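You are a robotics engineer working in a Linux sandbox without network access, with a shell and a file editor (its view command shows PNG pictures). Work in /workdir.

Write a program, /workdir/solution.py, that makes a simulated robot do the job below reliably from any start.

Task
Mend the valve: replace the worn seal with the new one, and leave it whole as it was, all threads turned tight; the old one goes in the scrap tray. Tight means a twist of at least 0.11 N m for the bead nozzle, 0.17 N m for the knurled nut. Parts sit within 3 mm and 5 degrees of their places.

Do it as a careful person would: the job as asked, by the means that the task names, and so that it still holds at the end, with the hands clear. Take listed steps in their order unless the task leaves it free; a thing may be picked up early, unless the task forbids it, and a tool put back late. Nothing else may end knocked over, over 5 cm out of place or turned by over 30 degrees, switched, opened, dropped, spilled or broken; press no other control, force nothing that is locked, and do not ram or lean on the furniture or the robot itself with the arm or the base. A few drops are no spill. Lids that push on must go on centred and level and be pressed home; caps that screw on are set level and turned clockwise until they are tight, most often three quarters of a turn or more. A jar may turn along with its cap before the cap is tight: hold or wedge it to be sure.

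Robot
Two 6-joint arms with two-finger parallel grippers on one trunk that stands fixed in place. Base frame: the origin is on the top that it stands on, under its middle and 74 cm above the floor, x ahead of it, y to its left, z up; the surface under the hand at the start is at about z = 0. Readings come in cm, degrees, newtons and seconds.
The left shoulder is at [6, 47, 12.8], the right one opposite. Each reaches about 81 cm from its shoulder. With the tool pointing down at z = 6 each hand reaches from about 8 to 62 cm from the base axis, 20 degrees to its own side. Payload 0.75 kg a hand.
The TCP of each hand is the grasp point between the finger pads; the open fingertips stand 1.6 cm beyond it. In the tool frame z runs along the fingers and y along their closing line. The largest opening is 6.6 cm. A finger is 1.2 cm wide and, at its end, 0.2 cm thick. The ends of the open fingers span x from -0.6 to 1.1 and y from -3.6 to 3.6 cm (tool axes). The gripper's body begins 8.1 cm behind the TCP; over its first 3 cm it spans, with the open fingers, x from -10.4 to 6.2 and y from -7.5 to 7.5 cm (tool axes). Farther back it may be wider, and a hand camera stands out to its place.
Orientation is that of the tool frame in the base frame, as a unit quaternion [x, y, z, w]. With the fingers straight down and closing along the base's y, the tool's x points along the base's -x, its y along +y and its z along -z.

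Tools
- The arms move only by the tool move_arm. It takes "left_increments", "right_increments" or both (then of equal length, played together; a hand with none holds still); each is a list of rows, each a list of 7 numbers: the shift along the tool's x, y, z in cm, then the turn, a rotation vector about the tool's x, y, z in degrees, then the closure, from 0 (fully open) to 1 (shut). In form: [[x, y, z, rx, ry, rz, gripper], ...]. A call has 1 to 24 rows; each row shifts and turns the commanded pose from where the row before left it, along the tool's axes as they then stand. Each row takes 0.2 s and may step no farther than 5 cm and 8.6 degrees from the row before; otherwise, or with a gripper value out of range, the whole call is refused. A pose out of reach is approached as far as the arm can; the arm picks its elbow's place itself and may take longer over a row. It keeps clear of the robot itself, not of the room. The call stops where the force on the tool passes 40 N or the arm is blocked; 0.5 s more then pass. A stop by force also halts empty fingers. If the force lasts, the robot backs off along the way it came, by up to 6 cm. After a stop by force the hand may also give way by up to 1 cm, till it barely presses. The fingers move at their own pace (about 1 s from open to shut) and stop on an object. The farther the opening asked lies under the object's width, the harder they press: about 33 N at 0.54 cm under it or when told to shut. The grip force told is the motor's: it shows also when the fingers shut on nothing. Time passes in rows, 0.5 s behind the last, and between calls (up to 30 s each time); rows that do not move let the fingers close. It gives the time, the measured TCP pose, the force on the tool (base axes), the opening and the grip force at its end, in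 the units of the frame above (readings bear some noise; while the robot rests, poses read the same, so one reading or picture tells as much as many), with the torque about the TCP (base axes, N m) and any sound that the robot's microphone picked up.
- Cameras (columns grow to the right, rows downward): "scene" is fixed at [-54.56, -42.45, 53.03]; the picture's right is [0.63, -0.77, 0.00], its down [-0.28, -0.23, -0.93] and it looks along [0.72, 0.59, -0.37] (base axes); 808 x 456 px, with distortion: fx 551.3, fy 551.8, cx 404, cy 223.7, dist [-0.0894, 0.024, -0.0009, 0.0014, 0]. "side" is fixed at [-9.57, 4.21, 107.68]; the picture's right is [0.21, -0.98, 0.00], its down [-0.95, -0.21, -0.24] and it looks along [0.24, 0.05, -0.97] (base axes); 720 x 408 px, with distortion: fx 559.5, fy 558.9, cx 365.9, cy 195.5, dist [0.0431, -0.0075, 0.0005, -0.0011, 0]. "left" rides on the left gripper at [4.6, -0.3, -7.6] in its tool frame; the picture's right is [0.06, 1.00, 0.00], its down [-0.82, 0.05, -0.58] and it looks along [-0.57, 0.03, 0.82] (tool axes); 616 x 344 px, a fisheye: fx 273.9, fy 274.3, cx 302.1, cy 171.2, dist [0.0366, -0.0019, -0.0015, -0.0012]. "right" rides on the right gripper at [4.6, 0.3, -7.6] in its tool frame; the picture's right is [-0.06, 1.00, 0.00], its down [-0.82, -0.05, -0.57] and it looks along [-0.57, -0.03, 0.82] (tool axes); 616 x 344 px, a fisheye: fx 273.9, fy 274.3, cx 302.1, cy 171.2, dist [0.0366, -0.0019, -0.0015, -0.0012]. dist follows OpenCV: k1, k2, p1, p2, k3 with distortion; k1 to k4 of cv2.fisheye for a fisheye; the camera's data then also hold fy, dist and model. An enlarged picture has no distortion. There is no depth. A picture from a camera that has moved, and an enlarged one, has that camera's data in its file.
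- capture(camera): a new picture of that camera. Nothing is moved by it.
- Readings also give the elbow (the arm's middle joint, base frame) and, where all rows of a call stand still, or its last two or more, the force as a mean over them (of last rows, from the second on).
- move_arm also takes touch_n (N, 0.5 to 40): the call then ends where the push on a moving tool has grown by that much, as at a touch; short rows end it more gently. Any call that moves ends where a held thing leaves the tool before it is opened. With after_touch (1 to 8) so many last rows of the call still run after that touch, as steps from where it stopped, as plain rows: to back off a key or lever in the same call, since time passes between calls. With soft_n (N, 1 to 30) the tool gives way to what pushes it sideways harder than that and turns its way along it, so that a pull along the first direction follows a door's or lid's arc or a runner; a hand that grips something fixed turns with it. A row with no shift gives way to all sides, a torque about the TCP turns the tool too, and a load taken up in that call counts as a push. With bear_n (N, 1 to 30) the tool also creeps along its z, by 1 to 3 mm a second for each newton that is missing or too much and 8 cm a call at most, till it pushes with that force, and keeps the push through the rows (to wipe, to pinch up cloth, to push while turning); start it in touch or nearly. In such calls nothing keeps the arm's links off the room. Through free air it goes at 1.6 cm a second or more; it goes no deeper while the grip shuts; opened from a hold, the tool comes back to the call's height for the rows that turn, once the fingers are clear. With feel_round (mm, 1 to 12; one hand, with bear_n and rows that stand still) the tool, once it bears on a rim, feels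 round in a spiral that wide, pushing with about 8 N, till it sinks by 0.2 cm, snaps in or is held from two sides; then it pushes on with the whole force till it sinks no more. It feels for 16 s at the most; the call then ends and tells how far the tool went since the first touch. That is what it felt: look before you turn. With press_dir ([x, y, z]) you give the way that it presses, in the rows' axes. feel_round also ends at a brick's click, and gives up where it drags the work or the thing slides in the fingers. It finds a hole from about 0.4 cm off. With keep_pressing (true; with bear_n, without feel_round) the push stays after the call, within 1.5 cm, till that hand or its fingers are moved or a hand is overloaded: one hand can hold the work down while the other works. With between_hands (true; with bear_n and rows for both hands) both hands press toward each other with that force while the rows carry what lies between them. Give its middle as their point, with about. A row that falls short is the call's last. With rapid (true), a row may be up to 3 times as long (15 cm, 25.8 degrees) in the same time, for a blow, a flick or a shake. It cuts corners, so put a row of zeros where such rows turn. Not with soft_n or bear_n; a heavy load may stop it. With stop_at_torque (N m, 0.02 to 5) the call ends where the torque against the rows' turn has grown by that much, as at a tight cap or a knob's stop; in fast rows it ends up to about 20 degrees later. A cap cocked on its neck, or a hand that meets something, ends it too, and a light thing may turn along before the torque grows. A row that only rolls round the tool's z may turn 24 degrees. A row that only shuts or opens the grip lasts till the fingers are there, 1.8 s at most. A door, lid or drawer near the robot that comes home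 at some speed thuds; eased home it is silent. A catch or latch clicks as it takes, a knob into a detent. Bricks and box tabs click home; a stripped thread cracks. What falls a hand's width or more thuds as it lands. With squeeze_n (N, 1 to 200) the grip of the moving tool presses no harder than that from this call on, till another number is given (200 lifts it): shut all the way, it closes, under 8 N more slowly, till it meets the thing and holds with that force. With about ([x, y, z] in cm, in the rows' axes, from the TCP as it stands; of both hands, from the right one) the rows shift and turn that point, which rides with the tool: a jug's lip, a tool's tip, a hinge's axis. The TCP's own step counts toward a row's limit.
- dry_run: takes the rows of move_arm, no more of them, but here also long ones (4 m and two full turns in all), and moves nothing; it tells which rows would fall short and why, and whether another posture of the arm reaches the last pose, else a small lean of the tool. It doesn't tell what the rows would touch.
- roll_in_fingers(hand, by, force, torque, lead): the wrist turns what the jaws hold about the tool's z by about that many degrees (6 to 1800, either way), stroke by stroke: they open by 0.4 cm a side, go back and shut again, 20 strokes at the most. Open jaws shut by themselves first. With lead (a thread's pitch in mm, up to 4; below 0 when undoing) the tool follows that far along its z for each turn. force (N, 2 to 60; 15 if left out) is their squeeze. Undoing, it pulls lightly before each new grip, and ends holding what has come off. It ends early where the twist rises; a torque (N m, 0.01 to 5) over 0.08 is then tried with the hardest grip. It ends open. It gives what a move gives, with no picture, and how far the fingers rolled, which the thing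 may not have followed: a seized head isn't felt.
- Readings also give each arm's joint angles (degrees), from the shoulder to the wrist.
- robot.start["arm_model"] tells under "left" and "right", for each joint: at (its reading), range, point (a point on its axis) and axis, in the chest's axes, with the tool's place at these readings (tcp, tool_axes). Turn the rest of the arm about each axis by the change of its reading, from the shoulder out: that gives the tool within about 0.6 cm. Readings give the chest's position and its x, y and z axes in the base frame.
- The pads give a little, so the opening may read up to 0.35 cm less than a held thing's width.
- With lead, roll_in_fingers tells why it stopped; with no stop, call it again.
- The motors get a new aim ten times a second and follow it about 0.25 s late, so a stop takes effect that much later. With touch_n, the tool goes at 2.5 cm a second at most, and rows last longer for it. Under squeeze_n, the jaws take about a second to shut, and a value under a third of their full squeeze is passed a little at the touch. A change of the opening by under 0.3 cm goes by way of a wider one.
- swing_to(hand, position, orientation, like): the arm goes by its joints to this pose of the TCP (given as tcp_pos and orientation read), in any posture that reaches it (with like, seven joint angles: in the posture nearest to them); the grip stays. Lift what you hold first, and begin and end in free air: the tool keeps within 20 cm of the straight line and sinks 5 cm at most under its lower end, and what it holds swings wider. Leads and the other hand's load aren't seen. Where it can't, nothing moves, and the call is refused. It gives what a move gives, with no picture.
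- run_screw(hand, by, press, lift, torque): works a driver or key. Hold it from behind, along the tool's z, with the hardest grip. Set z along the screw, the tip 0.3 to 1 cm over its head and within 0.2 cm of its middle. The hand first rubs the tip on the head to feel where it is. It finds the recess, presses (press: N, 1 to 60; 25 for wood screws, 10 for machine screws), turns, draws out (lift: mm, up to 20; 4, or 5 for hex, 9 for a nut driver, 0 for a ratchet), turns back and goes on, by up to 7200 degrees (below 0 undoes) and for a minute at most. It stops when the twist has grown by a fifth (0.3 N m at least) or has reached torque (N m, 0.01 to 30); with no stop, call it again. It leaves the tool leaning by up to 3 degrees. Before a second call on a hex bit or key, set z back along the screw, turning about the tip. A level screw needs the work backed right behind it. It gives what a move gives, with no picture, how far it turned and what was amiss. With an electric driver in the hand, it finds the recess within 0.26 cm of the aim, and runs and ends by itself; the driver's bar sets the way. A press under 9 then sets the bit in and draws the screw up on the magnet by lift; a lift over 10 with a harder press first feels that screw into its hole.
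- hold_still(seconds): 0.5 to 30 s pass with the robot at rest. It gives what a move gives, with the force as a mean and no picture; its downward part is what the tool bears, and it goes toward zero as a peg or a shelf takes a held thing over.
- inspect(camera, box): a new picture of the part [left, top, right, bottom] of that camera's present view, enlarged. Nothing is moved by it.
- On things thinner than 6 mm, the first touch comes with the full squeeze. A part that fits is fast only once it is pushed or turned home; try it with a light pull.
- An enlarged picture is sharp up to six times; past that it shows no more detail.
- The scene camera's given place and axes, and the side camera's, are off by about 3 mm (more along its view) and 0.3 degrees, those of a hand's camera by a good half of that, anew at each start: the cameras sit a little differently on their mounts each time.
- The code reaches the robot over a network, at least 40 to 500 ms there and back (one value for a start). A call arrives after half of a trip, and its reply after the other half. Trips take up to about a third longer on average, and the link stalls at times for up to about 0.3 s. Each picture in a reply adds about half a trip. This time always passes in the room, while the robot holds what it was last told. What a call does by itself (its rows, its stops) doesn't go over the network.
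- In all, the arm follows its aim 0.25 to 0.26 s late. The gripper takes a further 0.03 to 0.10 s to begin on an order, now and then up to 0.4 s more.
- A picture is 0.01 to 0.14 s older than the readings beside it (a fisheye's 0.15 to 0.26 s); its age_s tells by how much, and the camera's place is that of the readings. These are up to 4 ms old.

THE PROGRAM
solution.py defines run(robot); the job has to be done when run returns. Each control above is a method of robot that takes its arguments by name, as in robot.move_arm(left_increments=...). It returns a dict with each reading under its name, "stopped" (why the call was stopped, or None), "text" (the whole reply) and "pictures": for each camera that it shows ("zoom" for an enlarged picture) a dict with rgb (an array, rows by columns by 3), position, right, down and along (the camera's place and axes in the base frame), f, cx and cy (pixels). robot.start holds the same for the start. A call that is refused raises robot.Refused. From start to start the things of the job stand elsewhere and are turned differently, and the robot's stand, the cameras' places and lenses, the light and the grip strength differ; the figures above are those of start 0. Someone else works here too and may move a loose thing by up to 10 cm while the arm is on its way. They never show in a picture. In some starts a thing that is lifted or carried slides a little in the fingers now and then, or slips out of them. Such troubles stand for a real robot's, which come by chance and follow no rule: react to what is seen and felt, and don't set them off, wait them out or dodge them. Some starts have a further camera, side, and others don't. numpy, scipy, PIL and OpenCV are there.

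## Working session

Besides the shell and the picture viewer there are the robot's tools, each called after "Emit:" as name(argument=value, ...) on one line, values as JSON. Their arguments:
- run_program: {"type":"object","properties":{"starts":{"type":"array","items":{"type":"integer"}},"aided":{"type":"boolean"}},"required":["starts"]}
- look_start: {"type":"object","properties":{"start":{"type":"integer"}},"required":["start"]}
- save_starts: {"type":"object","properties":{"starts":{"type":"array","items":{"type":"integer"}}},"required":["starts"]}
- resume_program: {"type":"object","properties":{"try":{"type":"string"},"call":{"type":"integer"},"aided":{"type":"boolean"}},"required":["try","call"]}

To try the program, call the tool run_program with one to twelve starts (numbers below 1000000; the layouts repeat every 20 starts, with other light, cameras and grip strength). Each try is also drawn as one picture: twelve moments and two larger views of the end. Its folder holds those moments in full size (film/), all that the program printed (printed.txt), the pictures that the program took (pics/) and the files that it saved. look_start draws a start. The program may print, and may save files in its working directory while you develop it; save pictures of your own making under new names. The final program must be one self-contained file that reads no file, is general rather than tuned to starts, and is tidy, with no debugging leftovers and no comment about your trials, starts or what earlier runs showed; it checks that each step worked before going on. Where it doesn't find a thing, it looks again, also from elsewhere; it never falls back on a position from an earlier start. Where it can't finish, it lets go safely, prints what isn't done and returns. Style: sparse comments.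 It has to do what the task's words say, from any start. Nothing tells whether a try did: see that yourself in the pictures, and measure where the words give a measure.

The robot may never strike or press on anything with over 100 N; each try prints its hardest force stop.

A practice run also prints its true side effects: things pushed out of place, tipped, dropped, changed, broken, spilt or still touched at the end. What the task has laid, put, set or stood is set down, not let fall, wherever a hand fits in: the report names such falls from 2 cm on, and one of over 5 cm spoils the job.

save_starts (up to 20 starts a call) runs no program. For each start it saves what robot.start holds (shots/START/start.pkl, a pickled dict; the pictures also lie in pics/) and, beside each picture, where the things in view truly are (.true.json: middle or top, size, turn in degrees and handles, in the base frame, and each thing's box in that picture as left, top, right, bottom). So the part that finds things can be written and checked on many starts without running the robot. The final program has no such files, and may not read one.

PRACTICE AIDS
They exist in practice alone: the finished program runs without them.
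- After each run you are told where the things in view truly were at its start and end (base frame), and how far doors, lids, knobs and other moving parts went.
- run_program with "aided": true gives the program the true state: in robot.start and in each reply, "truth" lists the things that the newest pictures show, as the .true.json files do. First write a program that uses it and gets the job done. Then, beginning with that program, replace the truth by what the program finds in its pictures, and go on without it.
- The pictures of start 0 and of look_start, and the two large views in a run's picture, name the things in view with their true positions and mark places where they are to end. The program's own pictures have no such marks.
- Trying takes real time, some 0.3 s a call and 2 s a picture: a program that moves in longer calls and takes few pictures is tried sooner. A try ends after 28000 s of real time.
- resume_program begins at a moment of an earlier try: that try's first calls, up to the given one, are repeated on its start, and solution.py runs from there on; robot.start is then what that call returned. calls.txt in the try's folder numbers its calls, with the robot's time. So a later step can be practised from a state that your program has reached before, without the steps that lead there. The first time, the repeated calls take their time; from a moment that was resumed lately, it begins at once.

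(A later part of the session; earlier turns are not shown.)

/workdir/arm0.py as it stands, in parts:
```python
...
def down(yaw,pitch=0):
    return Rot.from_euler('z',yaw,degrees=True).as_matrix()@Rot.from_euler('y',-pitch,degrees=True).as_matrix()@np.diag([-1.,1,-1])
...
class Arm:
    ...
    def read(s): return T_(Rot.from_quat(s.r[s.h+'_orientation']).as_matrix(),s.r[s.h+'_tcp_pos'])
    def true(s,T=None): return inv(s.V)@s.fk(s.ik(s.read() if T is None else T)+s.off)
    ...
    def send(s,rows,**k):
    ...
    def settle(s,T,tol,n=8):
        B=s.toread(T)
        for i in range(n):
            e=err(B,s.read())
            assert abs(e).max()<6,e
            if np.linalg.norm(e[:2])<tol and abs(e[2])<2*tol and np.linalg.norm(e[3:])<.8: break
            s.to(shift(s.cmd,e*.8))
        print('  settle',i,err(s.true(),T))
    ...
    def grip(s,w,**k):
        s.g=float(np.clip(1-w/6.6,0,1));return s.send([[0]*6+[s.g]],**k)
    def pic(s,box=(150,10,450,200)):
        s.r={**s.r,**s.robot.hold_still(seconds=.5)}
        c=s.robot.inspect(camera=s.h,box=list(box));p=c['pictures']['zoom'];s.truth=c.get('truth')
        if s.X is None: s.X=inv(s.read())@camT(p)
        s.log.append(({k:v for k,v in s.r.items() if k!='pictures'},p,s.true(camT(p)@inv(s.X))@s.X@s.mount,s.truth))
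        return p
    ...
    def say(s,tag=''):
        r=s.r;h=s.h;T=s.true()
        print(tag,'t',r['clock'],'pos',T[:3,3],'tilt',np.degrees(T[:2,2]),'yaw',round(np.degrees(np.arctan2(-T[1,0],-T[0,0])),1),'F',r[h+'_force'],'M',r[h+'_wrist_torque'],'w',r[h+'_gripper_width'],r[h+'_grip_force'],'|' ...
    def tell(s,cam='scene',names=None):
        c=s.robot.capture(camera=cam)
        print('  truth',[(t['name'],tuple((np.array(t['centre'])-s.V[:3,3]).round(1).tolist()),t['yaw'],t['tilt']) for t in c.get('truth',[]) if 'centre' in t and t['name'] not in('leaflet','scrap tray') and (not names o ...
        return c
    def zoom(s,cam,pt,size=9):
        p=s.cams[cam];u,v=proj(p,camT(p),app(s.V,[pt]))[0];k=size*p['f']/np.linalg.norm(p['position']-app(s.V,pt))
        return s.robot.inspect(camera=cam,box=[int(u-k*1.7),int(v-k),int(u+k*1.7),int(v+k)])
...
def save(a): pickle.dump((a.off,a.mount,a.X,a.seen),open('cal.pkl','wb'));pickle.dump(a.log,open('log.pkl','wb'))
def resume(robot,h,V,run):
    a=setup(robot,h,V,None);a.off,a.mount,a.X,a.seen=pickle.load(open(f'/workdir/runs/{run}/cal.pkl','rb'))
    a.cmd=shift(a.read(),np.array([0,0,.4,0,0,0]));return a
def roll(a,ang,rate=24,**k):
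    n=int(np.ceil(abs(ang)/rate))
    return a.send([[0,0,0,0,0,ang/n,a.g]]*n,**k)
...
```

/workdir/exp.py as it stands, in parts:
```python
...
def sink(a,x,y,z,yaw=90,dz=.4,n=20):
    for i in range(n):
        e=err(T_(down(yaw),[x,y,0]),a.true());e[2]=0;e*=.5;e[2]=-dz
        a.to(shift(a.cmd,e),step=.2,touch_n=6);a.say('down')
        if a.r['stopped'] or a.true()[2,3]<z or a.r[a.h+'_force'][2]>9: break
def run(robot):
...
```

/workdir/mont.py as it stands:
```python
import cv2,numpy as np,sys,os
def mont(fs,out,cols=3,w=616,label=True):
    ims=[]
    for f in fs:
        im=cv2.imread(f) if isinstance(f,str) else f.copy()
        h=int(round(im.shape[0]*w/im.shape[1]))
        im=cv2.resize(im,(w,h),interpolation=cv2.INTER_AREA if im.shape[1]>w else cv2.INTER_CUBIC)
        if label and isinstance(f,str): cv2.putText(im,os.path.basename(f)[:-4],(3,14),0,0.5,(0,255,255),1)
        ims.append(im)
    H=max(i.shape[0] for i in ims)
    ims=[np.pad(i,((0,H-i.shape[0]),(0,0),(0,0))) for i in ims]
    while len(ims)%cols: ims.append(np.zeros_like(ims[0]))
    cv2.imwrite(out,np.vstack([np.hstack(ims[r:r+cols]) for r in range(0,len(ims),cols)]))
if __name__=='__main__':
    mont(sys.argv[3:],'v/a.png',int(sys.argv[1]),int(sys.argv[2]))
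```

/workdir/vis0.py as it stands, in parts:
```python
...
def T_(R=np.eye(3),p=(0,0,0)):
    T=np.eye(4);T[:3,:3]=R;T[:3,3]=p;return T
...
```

```bash
cd /workdir; for r in 009 010 011; do echo == $r; tail -1 runs/${r}_start9/calls.txt; sed -n '/^def run/,$p' runs/${r}_start9/solution.py; cut -c1-150 runs/${r}_start9/printed.txt | tail -32; done
```

```text
== 009
115 167.6 s inspect
def run(robot):
    a=resume(robot,'right',[26,-5,0],'006_start9')
    go=1-3.3/6.6
    a.g=go
    a.go([0,-4.6,14.2],down(35),.08,step=1);a.say('at nut')
    for k in range(9,26):
        a.send([[0]*6+[1]]+[[0,0,0,0,0,-22,1]]*5,squeeze_n=20)
        if k>=11:
            z=a.true()[2,3];a.by([0,0,1.2],touch_n=8);a.say('pull')
            if a.true()[2,3]-z>.5: break
        a.tell(names=['nut'])
        a.send([[0]*6+[go]]+[[0,0,0,0,0,22,go]]*5)
        a.settle(T_(down(35),[0,-4.6,14.0+.03*k]),.1)
    a.tell(names=['nut']);a.zoom('scene',[0,-4.6,14],3);a.pic()
    a.by([0,0,2]);a.tell(names=['nut']);a.zoom('scene',[0,-4.6,14],3);a.pic()
    save(a)
  settle 0 [-0.09 -0.   -0.08 -0.02  0.03  0.12]
  stopped: stopped in row 1 (right hand): the force on the tool changed by as much as was asked; the 
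pull t 110.6 pos [-0.02 -4.61 14.35] tilt [0.03 0.02] yaw 144.2 F [0.9, -0.5, 3.0] M [-0.19, 0.09, 0.03] w 2.37 18.9 | 
  truth [('knurled nut', (0.0, 4.6, 13.0), -90.0, 0), ('knurled nut', (0.0, -4.6, 13.4), -94.0, 0)]
  settle 0 [-0.    0.02 -0.1   0.12 -0.05 -0.02]
  stopped: stopped in row 1 (right hand): the force on the tool changed by as much as was asked; the 
pull t 117.0 pos [-0.09 -4.55 14.36] tilt [-0.23 -0.02] yaw 144.4 F [0.1, 2.3, 2.7] M [-0.24, 0.04, -0.01] w 2.4 18.1 | 
  truth [('knurled nut', (0.0, 4.6, 13.0), -90.0, 0), ('knurled nut', (0.0, -4.6, 13.4), 17.0, 0)]
  settle 0 [-0.03  0.01 -0.14  0.08  0.06  0.09]
  stopped: stopped in row 1 (right hand): the force on the tool changed by as much as was asked; the 
pull t 123.7 pos [-0.06 -4.56 14.37] tilt [-0.22 -0.03] yaw 144.5 F [0.3, 0.1, 4.3] M [-0.2, 0.1, 0.0] w 2.34 18.1 | 
  truth [('knurled nut', (0.0, 4.6, 13.0), -90.0, 0), ('knurled nut', (0.0, -4.6, 13.5), 128.0, 0)]
  settle 2 [-0.08 -0.05 -0.2  -0.17  0.1  -0.02]
  stopped: stopped in row 1 (right hand): the force on the tool changed by as much as was asked; the 
pull t 132.4 pos [-0.01 -4.62 14.51] tilt [-0.08  0.04] yaw 144.4 F [1.1, 0.1, 7.2] M [-0.24, 0.11, -0.01] w 2.41 18.6 | 
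  truth [('knurled nut', (0.0, 4.6, 13.0), -90.0, 0), ('knurled nut', (0.0, -4.6, 13.5), -120.0, 0)]
  settle 0 [ 0.06  0.06 -0.03  0.32  0.02  0.22]
  stopped: stopped in row 1 (right hand): the force on the tool changed by as much as was asked; the 
pull t 139.0 pos [-0.12 -4.54 14.41] tilt [-0.19  0.1 ] yaw 144.1 F [0.7, 2.0, 1.5] M [-0.16, 0.16, -0.02] w 2.41 18.5 | 
  truth [('knurled nut', (0.0, 4.6, 13.0), -90.0, 0), ('knurled nut', (0.0, -4.6, 13.5), -11.0, 0)]
  settle 0 [-0.02 -0.01 -0.19 -0.06  0.14 -0.03]
  stopped: stopped in row 1 (right hand): the force on the tool changed by as much as was asked; the 
pull t 145.4 pos [-0.05 -4.57 14.49] tilt [-0.12 -0.06] yaw 144.5 F [1.2, 1.0, 4.9] M [-0.24, 0.05, 0.03] w 2.44 17.9 | 
  truth [('knurled nut', (0.0, 4.6, 13.0), -90.0, 0), ('knurled nut', (0.0, -4.6, 13.5), 99.0, 0)]
  settle 0 [ 0.06  0.02 -0.2   0.07  0.06  0.11]
  stopped: stopped in row 1 (right hand): the force on the tool changed by as much as was asked; the 
pull t 151.9 pos [-0.11 -4.53 14.38] tilt [-0.3   0.11] yaw 144.5 F [0.6, 1.3, 2.2] M [-0.16, 0.08, 0.01] w 2.38 17.6 | 
  truth [('knurled nut', (0.0, 4.6, 13.0), -90.0, 0), ('knurled nut', (0.0, -4.6, 13.6), -150.0, 0)]
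  settle 3 [ 0.04  0.05  0.09  0.08  0.05 -0.18]
pull t 161.4 pos [-0.   -4.58 15.48] tilt [-0.13 -0.55] yaw 144.7 F [-0.8, 0.3, -2.5] M [0.11, -0.04, -0.01] w 2.41 18.7 | 
  truth [('knurled nut', (0.0, 4.6, 13.0), -90.0, 0), ('knurled nut', (0.2, -4.7, 14.3), -40.0, 1)]
  truth [('knurled nut', (0.0, 4.6, 13.0), -90.0, 0), ('knurled nut', (0.2, -4.6, 16.1), -40.0, 1)]
== 010
212 339.9 s inspect
def run(robot):
    a=resume(robot,'right',[26,-5,0],'006_start9');a.g=1
    park(a,[-10,-9],1.9,90,3.6,top=18);a.tell(names=['nut'])
    go=1-3.1/6.6
    a.g=go
    a.go([-10,-9,21],down(90));a.go([0,4.6,21],down(90));a.go([0,4.6,16],down(90));a.go([0,4.6,16],down(42));a.go([0,4.6,14.1],down(42),.08,step=1);a.say('at nut')
    for k in range(12):
        a.send(([[0]*6+[1]]+[[0,0,0,0,0,-24,1]]*4+[[0]*6+[go]]+[[0,0,0,0,0,24,go]]*4)*2,squeeze_n=15);a.say()
        a.settle(T_(down(42),[0,4.6,14.1+.053*k]),.12)
    a.tell(names=['nut']);a.grip(0);a.by([0,0,2],touch_n=8);a.say('pull')
    a.by([0,0,3]);a.tell(names=['nut']);a.zoom('scene',[0,0,13],5);a.pic()
    park(a,[-10,-13],1.9,90,3.6,top=21);a.tell(names=['nut'])
    a.go([-10,-13,21],down(90));a.grip(5.4);a.go([0,0,21],down(90));a.look(STAND+HOUSING+PLATE)
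    a.go([0,.3,12.2],down(90),.08,step=1.5);a.pic();a.grip(0,squeeze_n=25);a.say('plate');a.pic()
    for i in range(3): a.by([0,0,1],step=.5);a.say('lift');a.tell()
    a.zoom('scene',[0,0,13],5);a.pic()
    a.by([0,0,3]);a.zoom('scene',[0,0,13],6);a.pic()
    save(a)
 t 251.7 pos [-0.03  4.6  14.57] tilt [0.21 0.22] yaw 42.2 F [0.6, 0.6, -1.7] M [0.05, -0.05, -0.01] w 3.11 0.1 | 
  settle 0 [-0.03  0.    0.15  0.22 -0.22  0.25]
 t 258.1 pos [-0.02  4.62 14.68] tilt [0.13 0.43] yaw 42.2 F [2.5, 3.5, 1.9] M [-0.12, 0.04, -0.01] w 3.12 0.0 | 
  settle 0 [-0.02  0.02  0.21  0.43 -0.14  0.24]
 t 264.5 pos [ 0.04  4.61 14.78] tilt [0.35 0.52] yaw 42.0 F [1.2, 2.8, 1.8] M [-0.1, 0.03, 0.05] w 3.12 0.1 | 
  settle 3 [-0.03 -0.04  0.2   0.04 -0.04 -0.15]
 t 274.3 pos [-0.08  4.6  14.59] tilt [-0.11  0.09] yaw 42.6 F [-2.2, -3.5, -1.7] M [0.04, -0.03, -0.02] w 3.08 0.1 | 
  settle 0 [-0.08  0.    0.01  0.09  0.11  0.59]
 t 280.5 pos [-0.13  4.64 14.58] tilt [-0.17 -0.05] yaw 42.3 F [-2.1, -4.4, -0.2] M [0.07, -0.07, -0.04] w 3.12 0.2 | 
  settle 1 [-0.05  0.01 -0.04 -0.    0.07 -0.03]
 t 287.9 pos [ 0.07  4.63 14.57] tilt [0.04 0.03] yaw 42.1 F [-1.2, -2.3, 0.0] M [0.1, -0.07, 0.01] w 3.07 0.1 | 
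  settle 0 [ 0.07  0.03 -0.11  0.03 -0.04  0.08]
  truth [('knurled nut', (0.0, 4.6, 13.5), 56.0, 0), ('knurled nut', (-9.9, -9.0, 1.0), -98.0, 0)]
  stopped: stopped in row 1 (right hand): the force on the tool changed by as much as was asked; the 
pull t 291.1 pos [-0.17  4.68 14.67] tilt [-0.42 -0.37] yaw 41.9 F [0.3, 2.0, 6.9] M [-0.18, 0.04, -0.01] w 2.43 13.5 | 
  truth [('knurled nut', (0.0, 4.6, 13.5), 54.0, 0), ('knurled nut', (-9.9, -9.0, 1.0), -98.0, 0)]
  stopped: stopped in row 1 (right hand): the held thing left the tool; the commanded pose is now the
  settle 1 [-0.    0.02  0.04  0.32 -0.26  0.08]
over table t 301.3 pos [-10.   -12.98   3.14] tilt [0.26 0.32] yaw 90.1 F [0.3, 0.9, 1.3] M [-0.11, 0.02, 0.01] w 0.07 0.0 | 
  stopped: stopped in row 4 (right hand): the force on the tool changed by as much as was asked; the 
on table t 303.4 pos [ -9.95 -12.92   1.63] tilt [0.14 0.35] yaw 90.1 F [0.9, 1.8, 2.1] M [0.04, -0.07, 0.01] w 0.07 0.2 | 
  truth [('knurled nut', (0.0, 4.6, 13.5), 54.0, 0), ('knurled nut', (-9.9, -9.0, 1.0), -98.0, 0)]
  look 0.78 [ 0.04 -0.01 -0.03  0.02 -0.06  0.02]
  settle 6 [ 0.04  0.   -0.14 -0.32 -0.12  0.05]
plate t 327.5 pos [-0.09  0.35 12.13] tilt [-0.11 -0.08] yaw 90.0 F [-1.2, -1.5, -0.4] M [0.15, 0.01, 0.01] w 3.99 22.4 | 
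lift t 330.4 pos [-0.11  0.3  12.61] tilt [-0.35 -0.47] yaw 89.6 F [0.0, 0.4, -3.9] M [0.09, -0.08, -0.04] w 3.99 23.0 | 
  truth [('seal', (-3.7, -18.8, 1.0), 19.0, 0), ('valve housing', (-0.8, 0.0, 8.6), -90.0, 0), ('nozzle plate', (0.0, -0.1, 12.1), -90.0, 0), ('bead n
lift t 332.1 pos [-0.13  0.38 13.04] tilt [-0.34 -0.47] yaw 89.6 F [0.7, 2.8, -20.6] M [0.17, -0.1, -0.03] w 3.98 21.6 | 
  truth [('seal', (-3.7, -18.8, 1.0), 19.0, 0), ('valve housing', (-0.8, 0.0, 8.6), -90.0, 0), ('needle seat', (0.0, 0.0, 10.2), -90.0, 0), ('nozzle p
lift t 333.7 pos [-0.12  0.2  13.63] tilt [-0.67 -1.12] yaw 89.3 F [-0.3, -1.5, -20.4] M [0.22, -0.21, -0.04] w 3.99 23.1 | 
  truth [('seal', (-3.7, -18.8, 1.0), 19.0, 0), ('valve housing', (-0.8, 0.0, 8.6), -90.0, 0), ('needle seat', (0.0, 0.0, 10.2), -90.0, 0), ('nozzle p
  stopped: stopped in row 1 (right hand): the held thing left the tool; the commanded pose is now the
== 011
227 375.7 s inspect
def run(robot):
    a=resume(robot,'right',[26,-5,0],'006_start9')
    go=1-3.1/6.6
    a.g=go
    for k in range(2):
        a.send(([[0]*6+[1]]+[[0,0,0,0,0,-24,1]]*4+[[0]*6+[1]]+[[0]*6+[go]]+[[0,0,0,0,0,24,go]]*4+[[0]*6+[go]])*2,squeeze_n=15);a.say()
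        a.tell(names=['nut'])
        a.settle(T_(down(42),[0,4.6,14.6]),.12)
    a.grip(0);a.by([0,0,2],touch_n=8);a.say('pull');assert not a.r['stopped']
    a.by([0,0,3]);a.tell(names=['nut'])
    park(a,[-10,-13],1.9,90,3.6,top=21)
    a.go([-10,-13,21],down(90));a.grip(5.4);a.go([0,0,21],down(90));a.look(STAND+HOUSING+PLATE)
    a.go([0,.3,12.1],down(90),.1,step=1.5);a.grip(0,squeeze_n=25);a.say('plate')
    for i in range(3): a.by([0,0,1],step=.5);a.say('lift')
    a.tell(names=['plate','nozz'])
    a.zoom('scene',[0,0,13],5);a.pic()
    a.by([0,0,3]);a.zoom('scene',[0,0,13],6);a.pic();sizes(a)
    park(a,[7,-19],1.9,90,5.4,top=17);a.tell(names=['plate','nozz'])
    a.go([7,-19,20],down(90));a.go([0,-3,20],down(90));a.look(STAND+HOUSING);a.zoom('scene',[0,0,11],4)
    a.go([-3,0,18],down(0));a.look(STAND+HOUSING)
    a.grip(3.4);a.go([0,.2,15],down(90));a.look(STAND+HOUSING)
    save(a)
  settle 2 [ 0.09 -0.   -0.04  0.04 -0.04 -0.14]
pull t 307.9 pos [-0.14  4.58 16.41] tilt [-0.1  -0.25] yaw 42.1 F [-2.9, -5.2, -3.0] M [0.11, -0.03, 0.0] w 2.41 13.1 | 
  truth [('knurled nut', (0.0, 4.5, 18.7), 60.0, 0), ('knurled nut', (-9.9, -9.0, 1.0), -98.0, 0)]
  settle 1 [ 0.02  0.06 -0.04  0.41 -0.33 -0.23]
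over table t 315.9 pos [ -9.98 -12.94   3.06] tilt [0.33 0.41] yaw 89.8 F [0.1, 0.0, 0.4] M [0.09, -0.03, 0.01] w 2.41 13.1 | 
  stopped: stopped in row 4 (right hand): the force on the tool changed by as much as was asked; the 
on table t 317.8 pos [-10.   -12.97   1.87] tilt [0.16 0.19] yaw 90.0 F [-0.5, 1.3, 0.0] M [0.06, -0.12, 0.0] w 2.37 16.4 | 
  look 0.78 [ 0.03 -0.02 -0.03  0.03 -0.04  0.02]
  settle 1 [ 0.04 -0.    0.14  0.07  0.28 -0.13]
plate t 334.4 pos [-0.09  0.31 12.08] tilt [-0.11 -0.08] yaw 90.0 F [-0.6, -1.3, 3.5] M [0.28, 0.04, 0.0] w 3.99 23.0 | 
lift t 335.6 pos [-0.2   0.23 12.32] tilt [-0.44 -0.72] yaw 90.0 F [-1.1, -1.2, -4.3] M [0.15, -0.1, -0.01] w 3.99 22.6 | 
lift t 336.8 pos [-0.2   0.23 13.05] tilt [-0.51 -0.97] yaw 90.0 F [0.2, -0.3, -5.2] M [0.1, -0.09, -0.02] w 3.99 22.8 | 
lift t 338.0 pos [-0.18  0.26 13.88] tilt [-0.75 -1.22] yaw 90.0 F [-0.9, -0.5, -5.5] M [0.13, -0.09, 0.0] w 3.99 23.1 | 
  truth [('nozzle plate', (-0.1, 0.0, 13.4), -90.0, 1), ('bead nozzle', (0.0, 0.0, 16.3), -90.0, 1)]
    {'name': 'seal', 'centre': [22.3, -23.8, 1.0], 'size': [2.6, 2.6, 2.0], 'yaw': 19.0, 'tilt': 0, 'foot_top_z': [0.0, 2.0]}
    {'name': 'valve housing', 'centre': [25.2, -5.0, 8.6], 'size': [11.6, 5.6, 3.2], 'yaw': -90.0, 'tilt': 0, 'foot_top_z': [7.0, 10.2]}
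    {'name': 'needle seat', 'centre': [26.0, -5.0, 10.2], 'size': [2.0, 2.0, 2.4], 'yaw': -90.0, 'tilt': 0, 'foot_top_z': [9.0, 11.4]}
    {'name': 'nozzle plate', 'centre': [26.0, -4.9, 16.2], 'size': [11.6, 4.0, 2.7], 'yaw': -90.0, 'tilt': 1, 'foot_top_z': [14.7, 17.7]}
    {'name': 'bead nozzle', 'centre': [26.0, -4.9, 19.2], 'size': [2.1, 2.1, 5.0], 'yaw': -90.0, 'tilt': 1, 'foot_top_z': [16.6, 21.7]}
    {'name': 'knurled nut', 'centre': [16.1, -18.1, 1.0], 'size': [2.5, 2.5, 2.0], 'yaw': 108.0, 'tilt': 0, 'foot_top_z': [0.0, 2.0]}
    {'name': 'knurled nut', 'centre': [16.1, -14.0, 1.0], 'size': [2.5, 2.5, 2.0], 'yaw': -98.0, 'tilt': 0, 'foot_top_z': [0.0, 2.0]}
    {'name': 'scrap tray', 'top': [17.5, 28.0, 0.4], 'size': [12.2, 9.2], 'yaw': -90.0}
    {'name': 'leaflet', 'centre': [46.2, -10.1, 13.3], 'size': [42.0, 19.3, 26.5], 'yaw': -97.0, 'tilt': 0, 'foot_top_z': [0.0, 26.5]}
    {'name': 'scrap tray', 'centre': [17.5, 28.0, 1.3], 'size': [13.0, 10.0, 2.5], 'yaw': -90.0, 'tilt': 0, 'foot_top_z': [0.0, 2.5]}
  settle 1 [-0.13 -0.02 -0.01  0.12  0.33 -0.09]
over table t 350.7 pos [  6.87 -19.02   3.09] tilt [-0.33  0.12] yaw 89.9 F [0.0, 0.1, 0.3] M [-0.18, 0.09, -0.04] w 3.99 22.8 | 
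  stopped: stopped in row 4 (right hand): the force on the tool changed by as much as was asked; the 
on table t 352.7 pos [  6.88 -18.97   1.75] tilt [-0.23  0.35] yaw 90.0 F [0.0, 0.4, -1.4] M [0.14, -0.09, -0.01] w 3.99 22.9 | 
  truth [('nozzle plate', (6.9, -19.4, 1.4), -90.0, 0), ('bead nozzle', (6.9, -19.4, 4.3), -90.0, 0)]
  look 0.79 [-0.03  0.02 -0.    0.03 -0.1  -0.02]
  look 0.74 [ 0.07 -0.02 -0.02  0.08  0.12 -0.04]
  look 0.64 [ 0.06 -0.08 -0.01  0.21 -0.2  -0.1 ]
```

```bash
cd /workdir; python3 - <<'EOF'
s=open('exp.py').read()
i=s.index('def run(')
s=s[:i]+'''def run(robot):
    a=resume(robot,'right',[26,-5,0],'009_start9')
    a.g=1;a.cmd=a.read();a.say('start');a.tell(names=['nut'])
    a.go([-.2,-4.55,15.6],down(144.7),.06);a.tell(names=['nut']);a.pic();a.zoom('scene',[0,-4.6,14],3)
    sink(a,-.2,-4.55,13,144.7,.3)
    a.tell(names=['nut']);a.zoom('scene',[0,-4.6,14],3);a.pic()
    go=1-3.2/6.6
    a.grip(3.2);a.tell(names=['nut']);a.zoom('scene',[0,-4.6,14],3)
    for k in range(24):
        a.go([0,-4.6,14.3],down(145)) if k==0 else 0
        a.settle(T_(down(145),[0,-4.6,14.3-.015*k]),.12)
        a.send([[0]*6+[1]]+[[0,0,0,0,0,22,1]]*5+[[0]*6+[1]]*2,squeeze_n=15,stop_at_torque=.12);a.say('turn')
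        st=a.r['stopped']
        a.tell(names=['nut'])
        if st and k>12: break
        a.grip(3.2)
        d=145-np.degrees(np.arctan2(-a.true()[1,0],-a.true()[0,0]));roll(a,-d)
    a.zoom('scene',[0,-4.6,13],3)
    save(a)
'''
open('exp.py','w').write(s)
EOF
cat vis0.py arm0.py exp.py > solution.py
```

```text
(no output)
```

Emit:
resume_program(try="runs/009_start9", call=115, aided=true)

```text
start 9: the program ran to its end; ended at 332 s after 114 calls; force stops 0; side effects: av nut1 is still touched; picture: runs/020_start9/film.png
truly, at the start (base frame, cm): seal middle [22.3, -23.8, 1.0], turned 19.0 degrees; valve housing middle [25.2, -5.0, 8.6], turned -90.0 degrees; nozzle plate middle [26.0, -5.0, 11.6], turned -90.0 degrees; bead nozzle middle [26.0, -5.0, 14.5], turned -90.0 degrees; knurled nut middle [26.0, -0.4, 13.0], turned -90.0 degrees; knurled nut middle [26.0, -9.6, 13.0], turned -90.0 degrees; scrap tray top [17.5, 28.0, 0.4], turned -90.0 degrees; leaflet middle [46.2, -10.1, 13.3], turned -97.0 degrees; scrap tray middle [17.5, 28.0, 1.3], turned -90.0 degrees
truly, at the end (base frame, cm): seal middle [22.3, -23.8, 1.0], turned 19.0 degrees; valve housing middle [25.2, -5.0, 8.6], turned -90.0 degrees; nozzle plate middle [26.0, -5.0, 11.6], turned -90.0 degrees; bead nozzle middle [26.0, -5.0, 14.5], turned -90.0 degrees; knurled nut middle [26.0, -0.4, 13.0], turned -90.0 degrees; knurled nut middle [26.0, -9.6, 13.0], turned -62.0 degrees; scrap tray top [17.5, 28.0, 0.4], turned -90.0 degrees; leaflet middle [46.2, -10.1, 13.3], turned -97.0 degrees; scrap tray middle [17.5, 28.0, 1.3], turned -90.0 degrees
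.17 -0.69]
turn t 275.6 pos [-0.17 -4.63 14.16] tilt [-0.1  -0.16] yaw 35.0 F [-0.5, 0.8, 1.6] M [-0.14, 0.12, 0.01] w 2.41 16.0 | 
  truth [('knurled nut', (0.0, 4.6, 13.0), -90.0, 0), ('knurled nut', (0.0, -4.6, 13.2), 87.0, 0)]
  settle 0 [ 0.06  0.    0.08  0.08 -0.17 -0.44]
turn t 282.2 pos [-0.16 -4.65 14.13] tilt [ 0.04 -0.24] yaw 35.2 F [-1.2, 0.4, 0.0] M [-0.14, 0.09, 0.04] w 2.42 12.7 | 
  truth [('knurled nut', (0.0, 4.6, 13.0), -90.0, 0), ('knurled nut', (0.0, -4.6, 13.2), -21.0, 0)]
  settle 0 [ 0.03  0.04  0.05  0.2  -0.2  -0.58]
turn t 288.7 pos [-0.13 -4.64 14.17] tilt [ 0.04 -0.24] yaw 35.2 F [-1.5, -1.9, 0.4] M [-0.04, -0.01, 0.02] w 2.41 12.5 | 
  truth [('knurled nut', (0.0, 4.6, 13.0), -90.0, 0), ('knurled nut', (0.0, -4.6, 13.2), -130.0, 0)]
  settle 1 [ 0.03  0.04  0.09  0.19 -0.2  -0.22]
turn t 296.7 pos [-0.12 -4.63 14.16] tilt [-0.03 -0.05] yaw 35.8 F [-1.1, -1.2, 1.4] M [0.03, -0.06, 0.01] w 2.42 12.6 | 
  truth [('knurled nut', (0.0, 4.6, 13.0), -90.0, 0), ('knurled nut', (0.0, -4.6, 13.1), 120.0, 0)]
  settle 0 [ 0.03  0.02  0.07  0.08 -0.17 -0.44]
turn t 304.1 pos [-0.12 -4.63 14.12] tilt [ 0.   -0.14] yaw 35.4 F [-2.1, -1.0, -0.2] M [0.08, -0.05, 0.04] w 2.38 12.7 | 
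  truth [('knurled nut', (0.0, 4.6, 13.0), -90.0, 0), ('knurled nut', (0.0, -4.6, 13.1), 10.0, 0)]
  settle 0 [-0.03  0.01  0.1  -0.02 -0.13 -0.44]
turn t 310.3 pos [-0.09 -4.59 14.13] tilt [ 0.11 -0.1 ] yaw 35.2 F [-0.8, -0.2, 0.6] M [-0.11, 0.03, 0.03] w 2.45 12.8 | 
  truth [('knurled nut', (0.0, 4.6, 13.0), -90.0, 0), ('knurled nut', (0.0, -4.6, 13.1), -99.0, 0)]
  settle 0 [-0.01 -0.06  0.12 -0.21  0.05 -0.45]
turn t 317.4 pos [-0.14 -4.63 14.14] tilt [-0.11 -0.17] yaw 35.1 F [-0.4, -0.5, 0.6] M [0.07, 0.18, 0.03] w 2.39 15.9 | 
  truth [('knurled nut', (0.0, 4.6, 13.0), -90.0, 0), ('knurled nut', (0.0, -4.6, 13.1), 151.0, 0)]
  settle 0 [-0.02 -0.03  0.12 -0.09  0.01 -0.59]
turn t 324.4 pos [-0.12 -4.63 14.08] tilt [-0.11 -0.17] yaw 35.2 F [-1.0, 0.9, -0.5] M [-0.16, 0.08, 0.08] w 2.42 12.5 | 
  truth [('knurled nut', (0.0, 4.6, 13.0), -90.0, 0), ('knurled nut', (0.0, -4.6, 13.0), 42.0, 0)]
  settle 0 [ 0.   -0.06  0.12 -0.1   0.01 -0.44]
  stopped: stopped in row 8 (right hand): the torque grew by the amount asked; the commanded pose is 
turn t 330.7 pos [-0.15 -4.64 14.1 ] tilt [-0.01 -0.23] yaw 38.3 F [-1.0, -2.1, 0.0] M [0.06, -0.09, -0.12] w 2.4 16.5 | 
  truth [('knurled nut', (0.0, 4.6, 13.0), -90.0, 0), ('knurled nut', (0.0, -4.6, 13.0), -62.0, 0)]
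```

```bash
cd /workdir; cut -c1-170 runs/020_start9/printed.txt | grep -v settle; tail -1 runs/020_start9/calls.txt
```

```text
start t 166.9 pos [ 0.05 -4.48 17.38] tilt [-0.04 -0.69] yaw 144.3 F [-0.2, 1.0, -2.1] M [0.11, -0.03, 0.02] w 2.39 19.4 | 1.65 times; it has an f, cx and cy of its own
  truth [('knurled nut', (0.0, 4.6, 13.0), -90.0, 0), ('knurled nut', (0.1, -4.5, 16.3), -44.0, 1)]
  truth [('knurled nut', (0.0, 4.6, 13.0), -90.0, 0), ('knurled nut', (-0.1, -4.5, 14.5), -43.0, 0)]
down t 175.4 pos [-0.21 -4.57 15.47] tilt [-0.03  0.15] yaw 144.9 F [1.9, 3.8, 0.0] M [-0.12, 0.02, -0.02] w 2.39 19.1 | 
down t 176.7 pos [-0.2  -4.51 15.32] tilt [0.15 0.35] yaw 144.4 F [1.7, 2.6, -0.1] M [-0.13, 0.1, 0.02] w 2.39 19.1 | 
down t 177.9 pos [-0.14 -4.56 15.15] tilt [0.29 0.41] yaw 144.7 F [1.4, 2.5, -0.1] M [-0.03, 0.0, 0.0] w 2.39 18.8 | 
down t 179.3 pos [-0.1  -4.6  14.86] tilt [0.28 0.41] yaw 144.7 F [2.1, 3.9, 0.9] M [-0.09, 0.01, 0.01] w 2.39 18.3 | 
down t 180.6 pos [-0.11 -4.59 14.83] tilt [0.28 0.41] yaw 144.7 F [1.9, 1.9, 0.5] M [-0.14, 0.0, 0.04] w 2.39 19.1 | 
down t 181.8 pos [-0.12 -4.57 14.76] tilt [0.32 0.52] yaw 144.7 F [1.9, 0.5, 5.5] M [-0.19, 0.08, 0.04] w 2.39 18.8 | 
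down t 183.0 pos [-0.12 -4.57 14.76] tilt [0.32 0.52] yaw 144.6 F [1.7, 0.4, 9.2] M [-0.18, -0.06, 0.04] w 2.39 18.9 | 
  truth [('knurled nut', (0.0, 4.6, 13.0), -90.0, 0), ('knurled nut', (0.0, -4.6, 13.6), -44.0, 0)]
  truth [('knurled nut', (0.0, 4.6, 13.0), -90.0, 0), ('knurled nut', (0.0, -4.6, 13.6), -44.0, 0)]
turn t 196.7 pos [-0.18 -4.63 14.1 ] tilt [-0.18 -0.31] yaw 35.1 F [-0.9, -1.0, 5.8] M [-0.08, 0.06, 0.05] w 2.4 16.7 | 
  truth [('knurled nut', (0.0, 4.6, 13.0), -90.0, 0), ('knurled nut', (0.0, -4.6, 13.6), -153.0, 0)]
turn t 204.5 pos [-0.1  -4.6  14.02] tilt [-0.15 -0.09] yaw 35.9 F [-2.0, -2.1, -0.3] M [0.08, -0.05, 0.05] w 2.39 12.5 | 
  truth [('knurled nut', (0.0, 4.6, 13.0), -90.0, 0), ('knurled nut', (0.0, -4.6, 13.5), 98.0, 0)]
turn t 211.2 pos [-0.07 -4.58 14.01] tilt [-0.22 -0.2 ] yaw 35.1 F [1.0, 1.9, 2.6] M [-0.11, 0.09, 0.05] w 2.43 16.0 | 
  truth [('knurled nut', (0.0, 4.6, 13.0), -90.0, 0), ('knurled nut', (0.0, -4.6, 13.5), -12.0, 0)]
turn t 219.2 pos [-0.13 -4.6  14.02] tilt [-0.29 -0.36] yaw 35.7 F [-1.6, -1.9, 0.9] M [-0.01, 0.03, 0.03] w 2.39 12.3 | 
  truth [('knurled nut', (0.0, 4.6, 13.0), -90.0, 0), ('knurled nut', (0.0, -4.6, 13.5), -121.0, 0)]
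turn t 226.5 pos [-0.09 -4.59 14.06] tilt [-0.29 -0.37] yaw 35.8 F [0.6, 2.0, -0.5] M [-0.04, 0.04, 0.03] w 2.4 16.4 | 
  truth [('knurled nut', (0.0, 4.6, 13.0), -90.0, 0), ('knurled nut', (0.0, -4.6, 13.4), 131.0, 0)]
turn t 233.1 pos [-0.18 -4.64 14.11] tilt [-0.26 -0.44] yaw 35.0 F [-1.5, -0.9, 3.4] M [-0.17, 0.05, 0.08] w 2.4 12.6 | 
  truth [('knurled nut', (0.0, 4.6, 13.0), -90.0, 0), ('knurled nut', (0.0, -4.6, 13.4), 21.0, 0)]
turn t 239.6 pos [-0.09 -4.58 14.12] tilt [-0.07 -0.28] yaw 35.2 F [0.2, 1.7, 0.9] M [-0.1, 0.04, 0.04] w 2.41 12.6 | 
  truth [('knurled nut', (0.0, 4.6, 13.0), -90.0, 0), ('knurled nut', (0.0, -4.6, 13.4), -88.0, 0)]
turn t 246.7 pos [-0.11 -4.58 14.16] tilt [-0.04 -0.38] yaw 35.1 F [-1.2, -0.8, -0.1] M [-0.07, 0.01, 0.07] w 2.41 13.0 | 
  truth [('knurled nut', (0.0, 4.6, 13.0), -90.0, 0), ('knurled nut', (0.0, -4.6, 13.4), 162.0, 0)]
turn t 253.2 pos [-0.13 -4.6  14.17] tilt [-0.18 -0.31] yaw 35.2 F [-0.8, -1.0, -0.3] M [0.06, 0.06, 0.03] w 2.37 16.0 | 
  truth [('knurled nut', (0.0, 4.6, 13.0), -90.0, 0), ('knurled nut', (0.0, -4.6, 13.3), 53.0, 0)]
turn t 261.2 pos [-0.17 -4.64 14.16] tilt [-0.18 -0.33] yaw 35.8 F [0.0, -0.3, 0.4] M [-0.05, 0.16, 0.03] w 2.45 12.3 | 
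  truth [('knurled nut', (0.0, 4.6, 13.0), -90.0, 0), ('knurled nut', (0.0, -4.6, 13.3), -56.0, 0)]
turn t 268.5 pos [-0.14 -4.62 14.17] tilt [ 0.04 -0.26] yaw 35.9 F [-1.2, -1.8, -0.5] M [0.01, 0.07, 0.05] w 2.37 16.5 | 
  truth [('knurled nut', (0.0, 4.6, 13.0), -90.0, 0), ('knurled nut', (0.0, -4.6, 13.3), -165.0, 0)]
turn t 275.6 pos [-0.17 -4.63 14.16] tilt [-0.1  -0.16] yaw 35.0 F [-0.5, 0.8, 1.6] M [-0.14, 0.12, 0.01] w 2.41 16.0 | 
  truth [('knurled nut', (0.0, 4.6, 13.0), -90.0, 0), ('knurled nut', (0.0, -4.6, 13.2), 87.0, 0)]
turn t 282.2 pos [-0.16 -4.65 14.13] tilt [ 0.04 -0.24] yaw 35.2 F [-1.2, 0.4, 0.0] M [-0.14, 0.09, 0.04] w 2.42 12.7 | 
  truth [('knurled nut', (0.0, 4.6, 13.0), -90.0, 0), ('knurled nut', (0.0, -4.6, 13.2), -21.0, 0)]
turn t 288.7 pos [-0.13 -4.64 14.17] tilt [ 0.04 -0.24] yaw 35.2 F [-1.5, -1.9, 0.4] M [-0.04, -0.01, 0.02] w 2.41 12.5 | 
  truth [('knurled nut', (0.0, 4.6, 13.0), -90.0, 0), ('knurled nut', (0.0, -4.6, 13.2), -130.0, 0)]
turn t 296.7 pos [-0.12 -4.63 14.16] tilt [-0.03 -0.05] yaw 35.8 F [-1.1, -1.2, 1.4] M [0.03, -0.06, 0.01] w 2.42 12.6 | 
  truth [('knurled nut', (0.0, 4.6, 13.0), -90.0, 0), ('knurled nut', (0.0, -4.6, 13.1), 120.0, 0)]
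turn t 304.1 pos [-0.12 -4.63 14.12] tilt [ 0.   -0.14] yaw 35.4 F [-2.1, -1.0, -0.2] M [0.08, -0.05, 0.04] w 2.38 12.7 | 
  truth [('knurled nut', (0.0, 4.6, 13.0), -90.0, 0), ('knurled nut', (0.0, -4.6, 13.1), 10.0, 0)]
turn t 310.3 pos [-0.09 -4.59 14.13] tilt [ 0.11 -0.1 ] yaw 35.2 F [-0.8, -0.2, 0.6] M [-0.11, 0.03, 0.03] w 2.45 12.8 | 
  truth [('knurled nut', (0.0, 4.6, 13.0), -90.0, 0), ('knurled nut', (0.0, -4.6, 13.1), -99.0, 0)]
turn t 317.4 pos [-0.14 -4.63 14.14] tilt [-0.11 -0.17] yaw 35.1 F [-0.4, -0.5, 0.6] M [0.07, 0.18, 0.03] w 2.39 15.9 | 
  truth [('knurled nut', (0.0, 4.6, 13.0), -90.0, 0), ('knurled nut', (0.0, -4.6, 13.1), 151.0, 0)]
turn t 324.4 pos [-0.12 -4.63 14.08] tilt [-0.11 -0.17] yaw 35.2 F [-1.0, 0.9, -0.5] M [-0.16, 0.08, 0.08] w 2.42 12.5 | 
  truth [('knurled nut', (0.0, 4.6, 13.0), -90.0, 0), ('knurled nut', (0.0, -4.6, 13.0), 42.0, 0)]
  stopped: stopped in row 8 (right hand): the torque grew by the amount asked; the commanded pose is 
turn t 330.7 pos [-0.15 -4.64 14.1 ] tilt [-0.01 -0.23] yaw 38.3 F [-1.0, -2.1, 0.0] M [0.06, -0.09, -0.12] w 2.4 16.5 | 
  truth [('knurled nut', (0.0, 4.6, 13.0), -90.0, 0), ('knurled nut', (0.0, -4.6, 13.0), -62.0, 0)]
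229 331.5 s inspect
```

```bash
cd /workdir; python3 - <<'EOF'
s=open('exp.py').read()
i=s.index('def run(')
s=s[:i]+'''def ramp(a,name,n,d,**k):
    for i in range(n):
        a.send([[0,0,0,0,0,d,1]],**k)
        r=a.r;T=a.true();c=a.robot.capture(camera='scene')
        print('yaw %.1f cmd %.1f Mz %.2f w %.2f g %.1f'%(np.degrees(np.arctan2(-T[1,0],-T[0,0])),np.degrees(np.arctan2(-a.true(a.cmd)[1,0],-a.true(a.cmd)[0,0])),r['right_wrist_torque'][2],r['right_gripper_width'],r['right_grip_force']),[(t['yaw'],t['centre'][2]) for t in c['truth'] if t['name']==name and t['centre'][1]<-4],[l for l in r['text'].split('\\n') if 'crack' in l or 'sound' in l or 'heard' in l])
def run(robot):
    a=resume(robot,'right',[26,-5,0],'020_start9')
    a.g=1;a.cmd=a.read();a.say('start')
    a.grip(3.2);a.go([0,-4.6,14.1],down(140),.1);a.grip(0,squeeze_n=8)
    ramp(a,'knurled nut',10,3,squeeze_n=8)
    a.grip(3.2);a.go([0,-4.6,14.1],down(140),.1);a.grip(0,squeeze_n=15)
    ramp(a,'knurled nut',10,3,squeeze_n=15)
    a.grip(3.2);a.go([0,-4.6,14.1],down(140),.1);a.grip(0,squeeze_n=200)
    ramp(a,'knurled nut',22,4)
    save(a)
'''
open('exp.py','w').write(s)
EOF
cat vis0.py arm0.py exp.py > solution.py
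```

```text
(no output)
```

Emit:
resume_program(try="runs/020_start9", call=229, aided=true)

```text
start 9: the program ran to its end; ended at 419 s after 104 calls; force stops 0; side effects: av nut1 is still touched; picture: runs/021_start9/film.png
truly, at the start (base frame, cm): seal middle [22.3, -23.8, 1.0], turned 19.0 degrees; valve housing middle [25.2, -5.0, 8.6], turned -90.0 degrees; nozzle plate middle [26.0, -5.0, 11.6], turned -90.0 degrees; bead nozzle middle [26.0, -5.0, 14.5], turned -90.0 degrees; knurled nut middle [26.0, -0.4, 13.0], turned -90.0 degrees; knurled nut middle [26.0, -9.6, 13.0], turned -90.0 degrees; scrap tray top [17.5, 28.0, 0.4], turned -90.0 degrees; leaflet middle [46.2, -10.1, 13.3], turned -97.0 degrees; scrap tray middle [17.5, 28.0, 1.3], turned -90.0 degrees
truly, at the end (base frame, cm): seal middle [22.3, -23.8, 1.0], turned 19.0 degrees; valve housing middle [25.2, -5.0, 8.6], turned -90.0 degrees; nozzle plate middle [26.0, -5.0, 11.5], turned -90.0 degrees; bead nozzle middle [26.0, -5.0, 14.5], turned -90.0 degrees; knurled nut middle [26.0, -0.4, 13.0], turned -90.0 degrees; knurled nut middle [26.0, -9.6, 13.0], turned -92.0 degrees; scrap tray top [17.5, 28.0, 0.4], turned -90.0 degrees; leaflet middle [46.2, -10.1, 13.3], turned -97.0 degrees; scrap tray middle [17.5, 28.0, 1.3], turned -90.0 degrees
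1.9 cmd 130.0 Mz 0.10 w 2.41 g 9.3 [(-62.0, 13.0)] []
yaw 128.8 cmd 127.0 Mz 0.10 w 2.42 g 9.4 [(-62.0, 13.0)] []
yaw 125.9 cmd 124.0 Mz 0.09 w 2.42 g 9.7 [(-63.0, 13.0)] []
yaw 122.8 cmd 121.0 Mz 0.15 w 2.42 g 9.3 [(-63.0, 13.0)] []
yaw 119.8 cmd 118.0 Mz 0.14 w 2.45 g 9.3 [(-63.0, 13.0)] []
yaw 116.8 cmd 115.0 Mz 0.14 w 2.46 g 10.1 [(-63.0, 13.0)] []
yaw 113.4 cmd 112.0 Mz 0.12 w 2.39 g 8.8 [(-63.0, 13.0)] []
yaw 110.8 cmd 109.0 Mz 0.14 w 2.38 g 9.0 [(-63.0, 13.0)] []
  settle 1 [ 0.05 -0.05  0.2  -0.15 -0.19  0.33]
yaw 138.3 cmd 136.7 Mz 0.11 w 2.40 g 12.0 [(-64.0, 13.0)] []
yaw 135.7 cmd 133.7 Mz 0.11 w 2.40 g 12.4 [(-64.0, 13.0)] []
yaw 132.6 cmd 130.7 Mz 0.14 w 2.37 g 16.0 [(-64.0, 13.0)] []
yaw 129.4 cmd 127.7 Mz 0.12 w 2.38 g 15.5 [(-64.0, 13.0)] []
yaw 127.0 cmd 124.7 Mz 0.21 w 2.38 g 16.1 [(-64.0, 13.0)] []
yaw 124.3 cmd 121.7 Mz 0.24 w 2.41 g 16.1 [(-65.0, 13.0)] []
yaw 121.3 cmd 118.7 Mz 0.27 w 2.41 g 16.7 [(-66.0, 13.0)] []
yaw 118.1 cmd 115.7 Mz 0.24 w 2.41 g 16.2 [(-66.0, 13.0)] []
yaw 115.2 cmd 112.7 Mz 0.23 w 2.40 g 17.1 [(-67.0, 13.0)] []
yaw 111.8 cmd 109.7 Mz 0.18 w 2.39 g 16.4 [(-67.0, 13.0)] []
  settle 4 [-0.01 -0.    0.06  0.01 -0.12 -0.02]
yaw 137.9 cmd 134.9 Mz 0.31 w 2.35 g 32.5 [(-69.0, 13.0)] []
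yaw 134.3 cmd 130.9 Mz 0.33 w 2.35 g 33.3 [(-73.0, 13.0)] []
yaw 129.9 cmd 126.9 Mz 0.26 w 2.39 g 32.7 [(-73.0, 13.0)] []
yaw 125.6 cmd 122.9 Mz 0.26 w 2.39 g 32.8 [(-73.0, 13.0)] []
yaw 121.5 cmd 118.9 Mz 0.22 w 2.39 g 32.9 [(-74.0, 13.0)] []
yaw 118.0 cmd 114.9 Mz 0.29 w 2.37 g 32.7 [(-74.0, 13.0)] []
yaw 114.5 cmd 110.9 Mz 0.38 w 2.36 g 33.1 [(-75.0, 13.0)] []
yaw 110.8 cmd 106.9 Mz 0.39 w 2.37 g 32.4 [(-76.0, 13.0)] []
yaw 106.5 cmd 102.9 Mz 0.36 w 2.39 g 32.6 [(-77.0, 13.0)] []
yaw 102.4 cmd 98.9 Mz 0.24 w 2.34 g 33.0 [(-77.0, 13.0)] []
yaw 98.4 cmd 94.9 Mz 0.34 w 2.36 g 33.2 [(-77.0, 13.0)] []
yaw 94.3 cmd 90.9 Mz 0.34 w 2.35 g 33.2 [(-78.0, 13.0)] []
yaw 90.7 cmd 86.9 Mz 0.40 w 2.35 g 32.9 [(-78.0, 13.0)] []
yaw 86.5 cmd 82.9 Mz 0.41 w 2.30 g 32.8 [(-79.0, 13.0)] []
yaw 83.2 cmd 78.9 Mz 0.51 w 2.28 g 32.8 [(-81.0, 13.0)] []
yaw 78.3 cmd 74.9 Mz 0.34 w 2.27 g 33.3 [(-82.0, 13.0)] []
yaw 74.9 cmd 70.9 Mz 0.43 w 2.18 g 33.4 [(-83.0, 13.0)] []
yaw 70.8 cmd 66.9 Mz 0.46 w 2.21 g 33.3 [(-83.0, 13.0)] []
yaw 67.4 cmd 62.9 Mz 0.49 w 2.23 g 33.1 [(-84.0, 13.0)] []
yaw 64.2 cmd 58.9 Mz 0.63 w 2.23 g 33.4 [(-86.0, 13.0)] []
yaw 60.4 cmd 54.9 Mz 0.67 w 2.22 g 33.3 [(-89.0, 13.0)] []
yaw 57.1 cmd 50.9 Mz 0.76 w 2.22 g 32.7 [(-92.0, 13.0)] []
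```

```bash
cd /workdir; head -c -1900 runs/021_start9/printed.txt; tail -1 runs/021_start9/calls.txt
```

```text
start t 329.8 pos [-0.11 -4.62 14.1 ] tilt [-0.1  -0.12] yaw 41.3 F [-1.3, -1.9, 0.0] M [0.08, -0.15, -0.13] w 2.36 16.2 | 11.87 times; it has an f, cx and cy of its own
  settle 4 [-0.03 -0.04 -0.06  0.05 -0.01 -0.  ]
yaw 137.3 cmd 136.0 Mz 0.10 w 2.46 g 5.3 [(-62.0, 13.0)] []
yaw 134.1 cmd 133.0 Mz 0.00 w 2.42 g 5.0 [(-62.0, 13.0)] []
yaw 131.9 cmd 130.0 Mz 0.10 w 2.41 g 9.3 [(-62.0, 13.0)] []
yaw 128.8 cmd 127.0 Mz 0.10 w 2.42 g 9.4 [(-62.0, 13.0)] []
yaw 125.9 cmd 124.0 Mz 0.09 w 2.42 g 9.7 [(-63.0, 13.0)] []
yaw 122.8 cmd 121.0 Mz 0.15 w 2.42 g 9.3 [(-63.0, 13.0)] []
yaw 119.8 cmd 118.0 Mz 0.14 w 2.45 g 9.3 [(-63.0, 13.0)] []
yaw 116.8 cmd 115.0 Mz 0.14 w 2.46 g 10.1 [(-63.0, 13.0)] []
yaw 113.4 cmd 112.0 Mz 0.12 w 2.39 g 8.8 [(-63.0, 13.0)] []
yaw 110.8 cmd 109.0 Mz 0.14 w 2.38 g 9.0 [(-63.0, 13.0)] []
  settle 1 [ 0.05 -0.05  0.2  -0.15 -0.19  0.33]
yaw 138.3 cmd 136.7 Mz 0.11 w 2.40 g 12.0 [(-64.0, 13.0)] []
yaw 135.7 cmd 1333 418.6 s capture
```

```bash
cd /workdir; python3 mont.py 4 480 $(for i in $(seq 0 19); do echo shots/$i/pics/000_right.png; done)
```

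```text
(no output)
```

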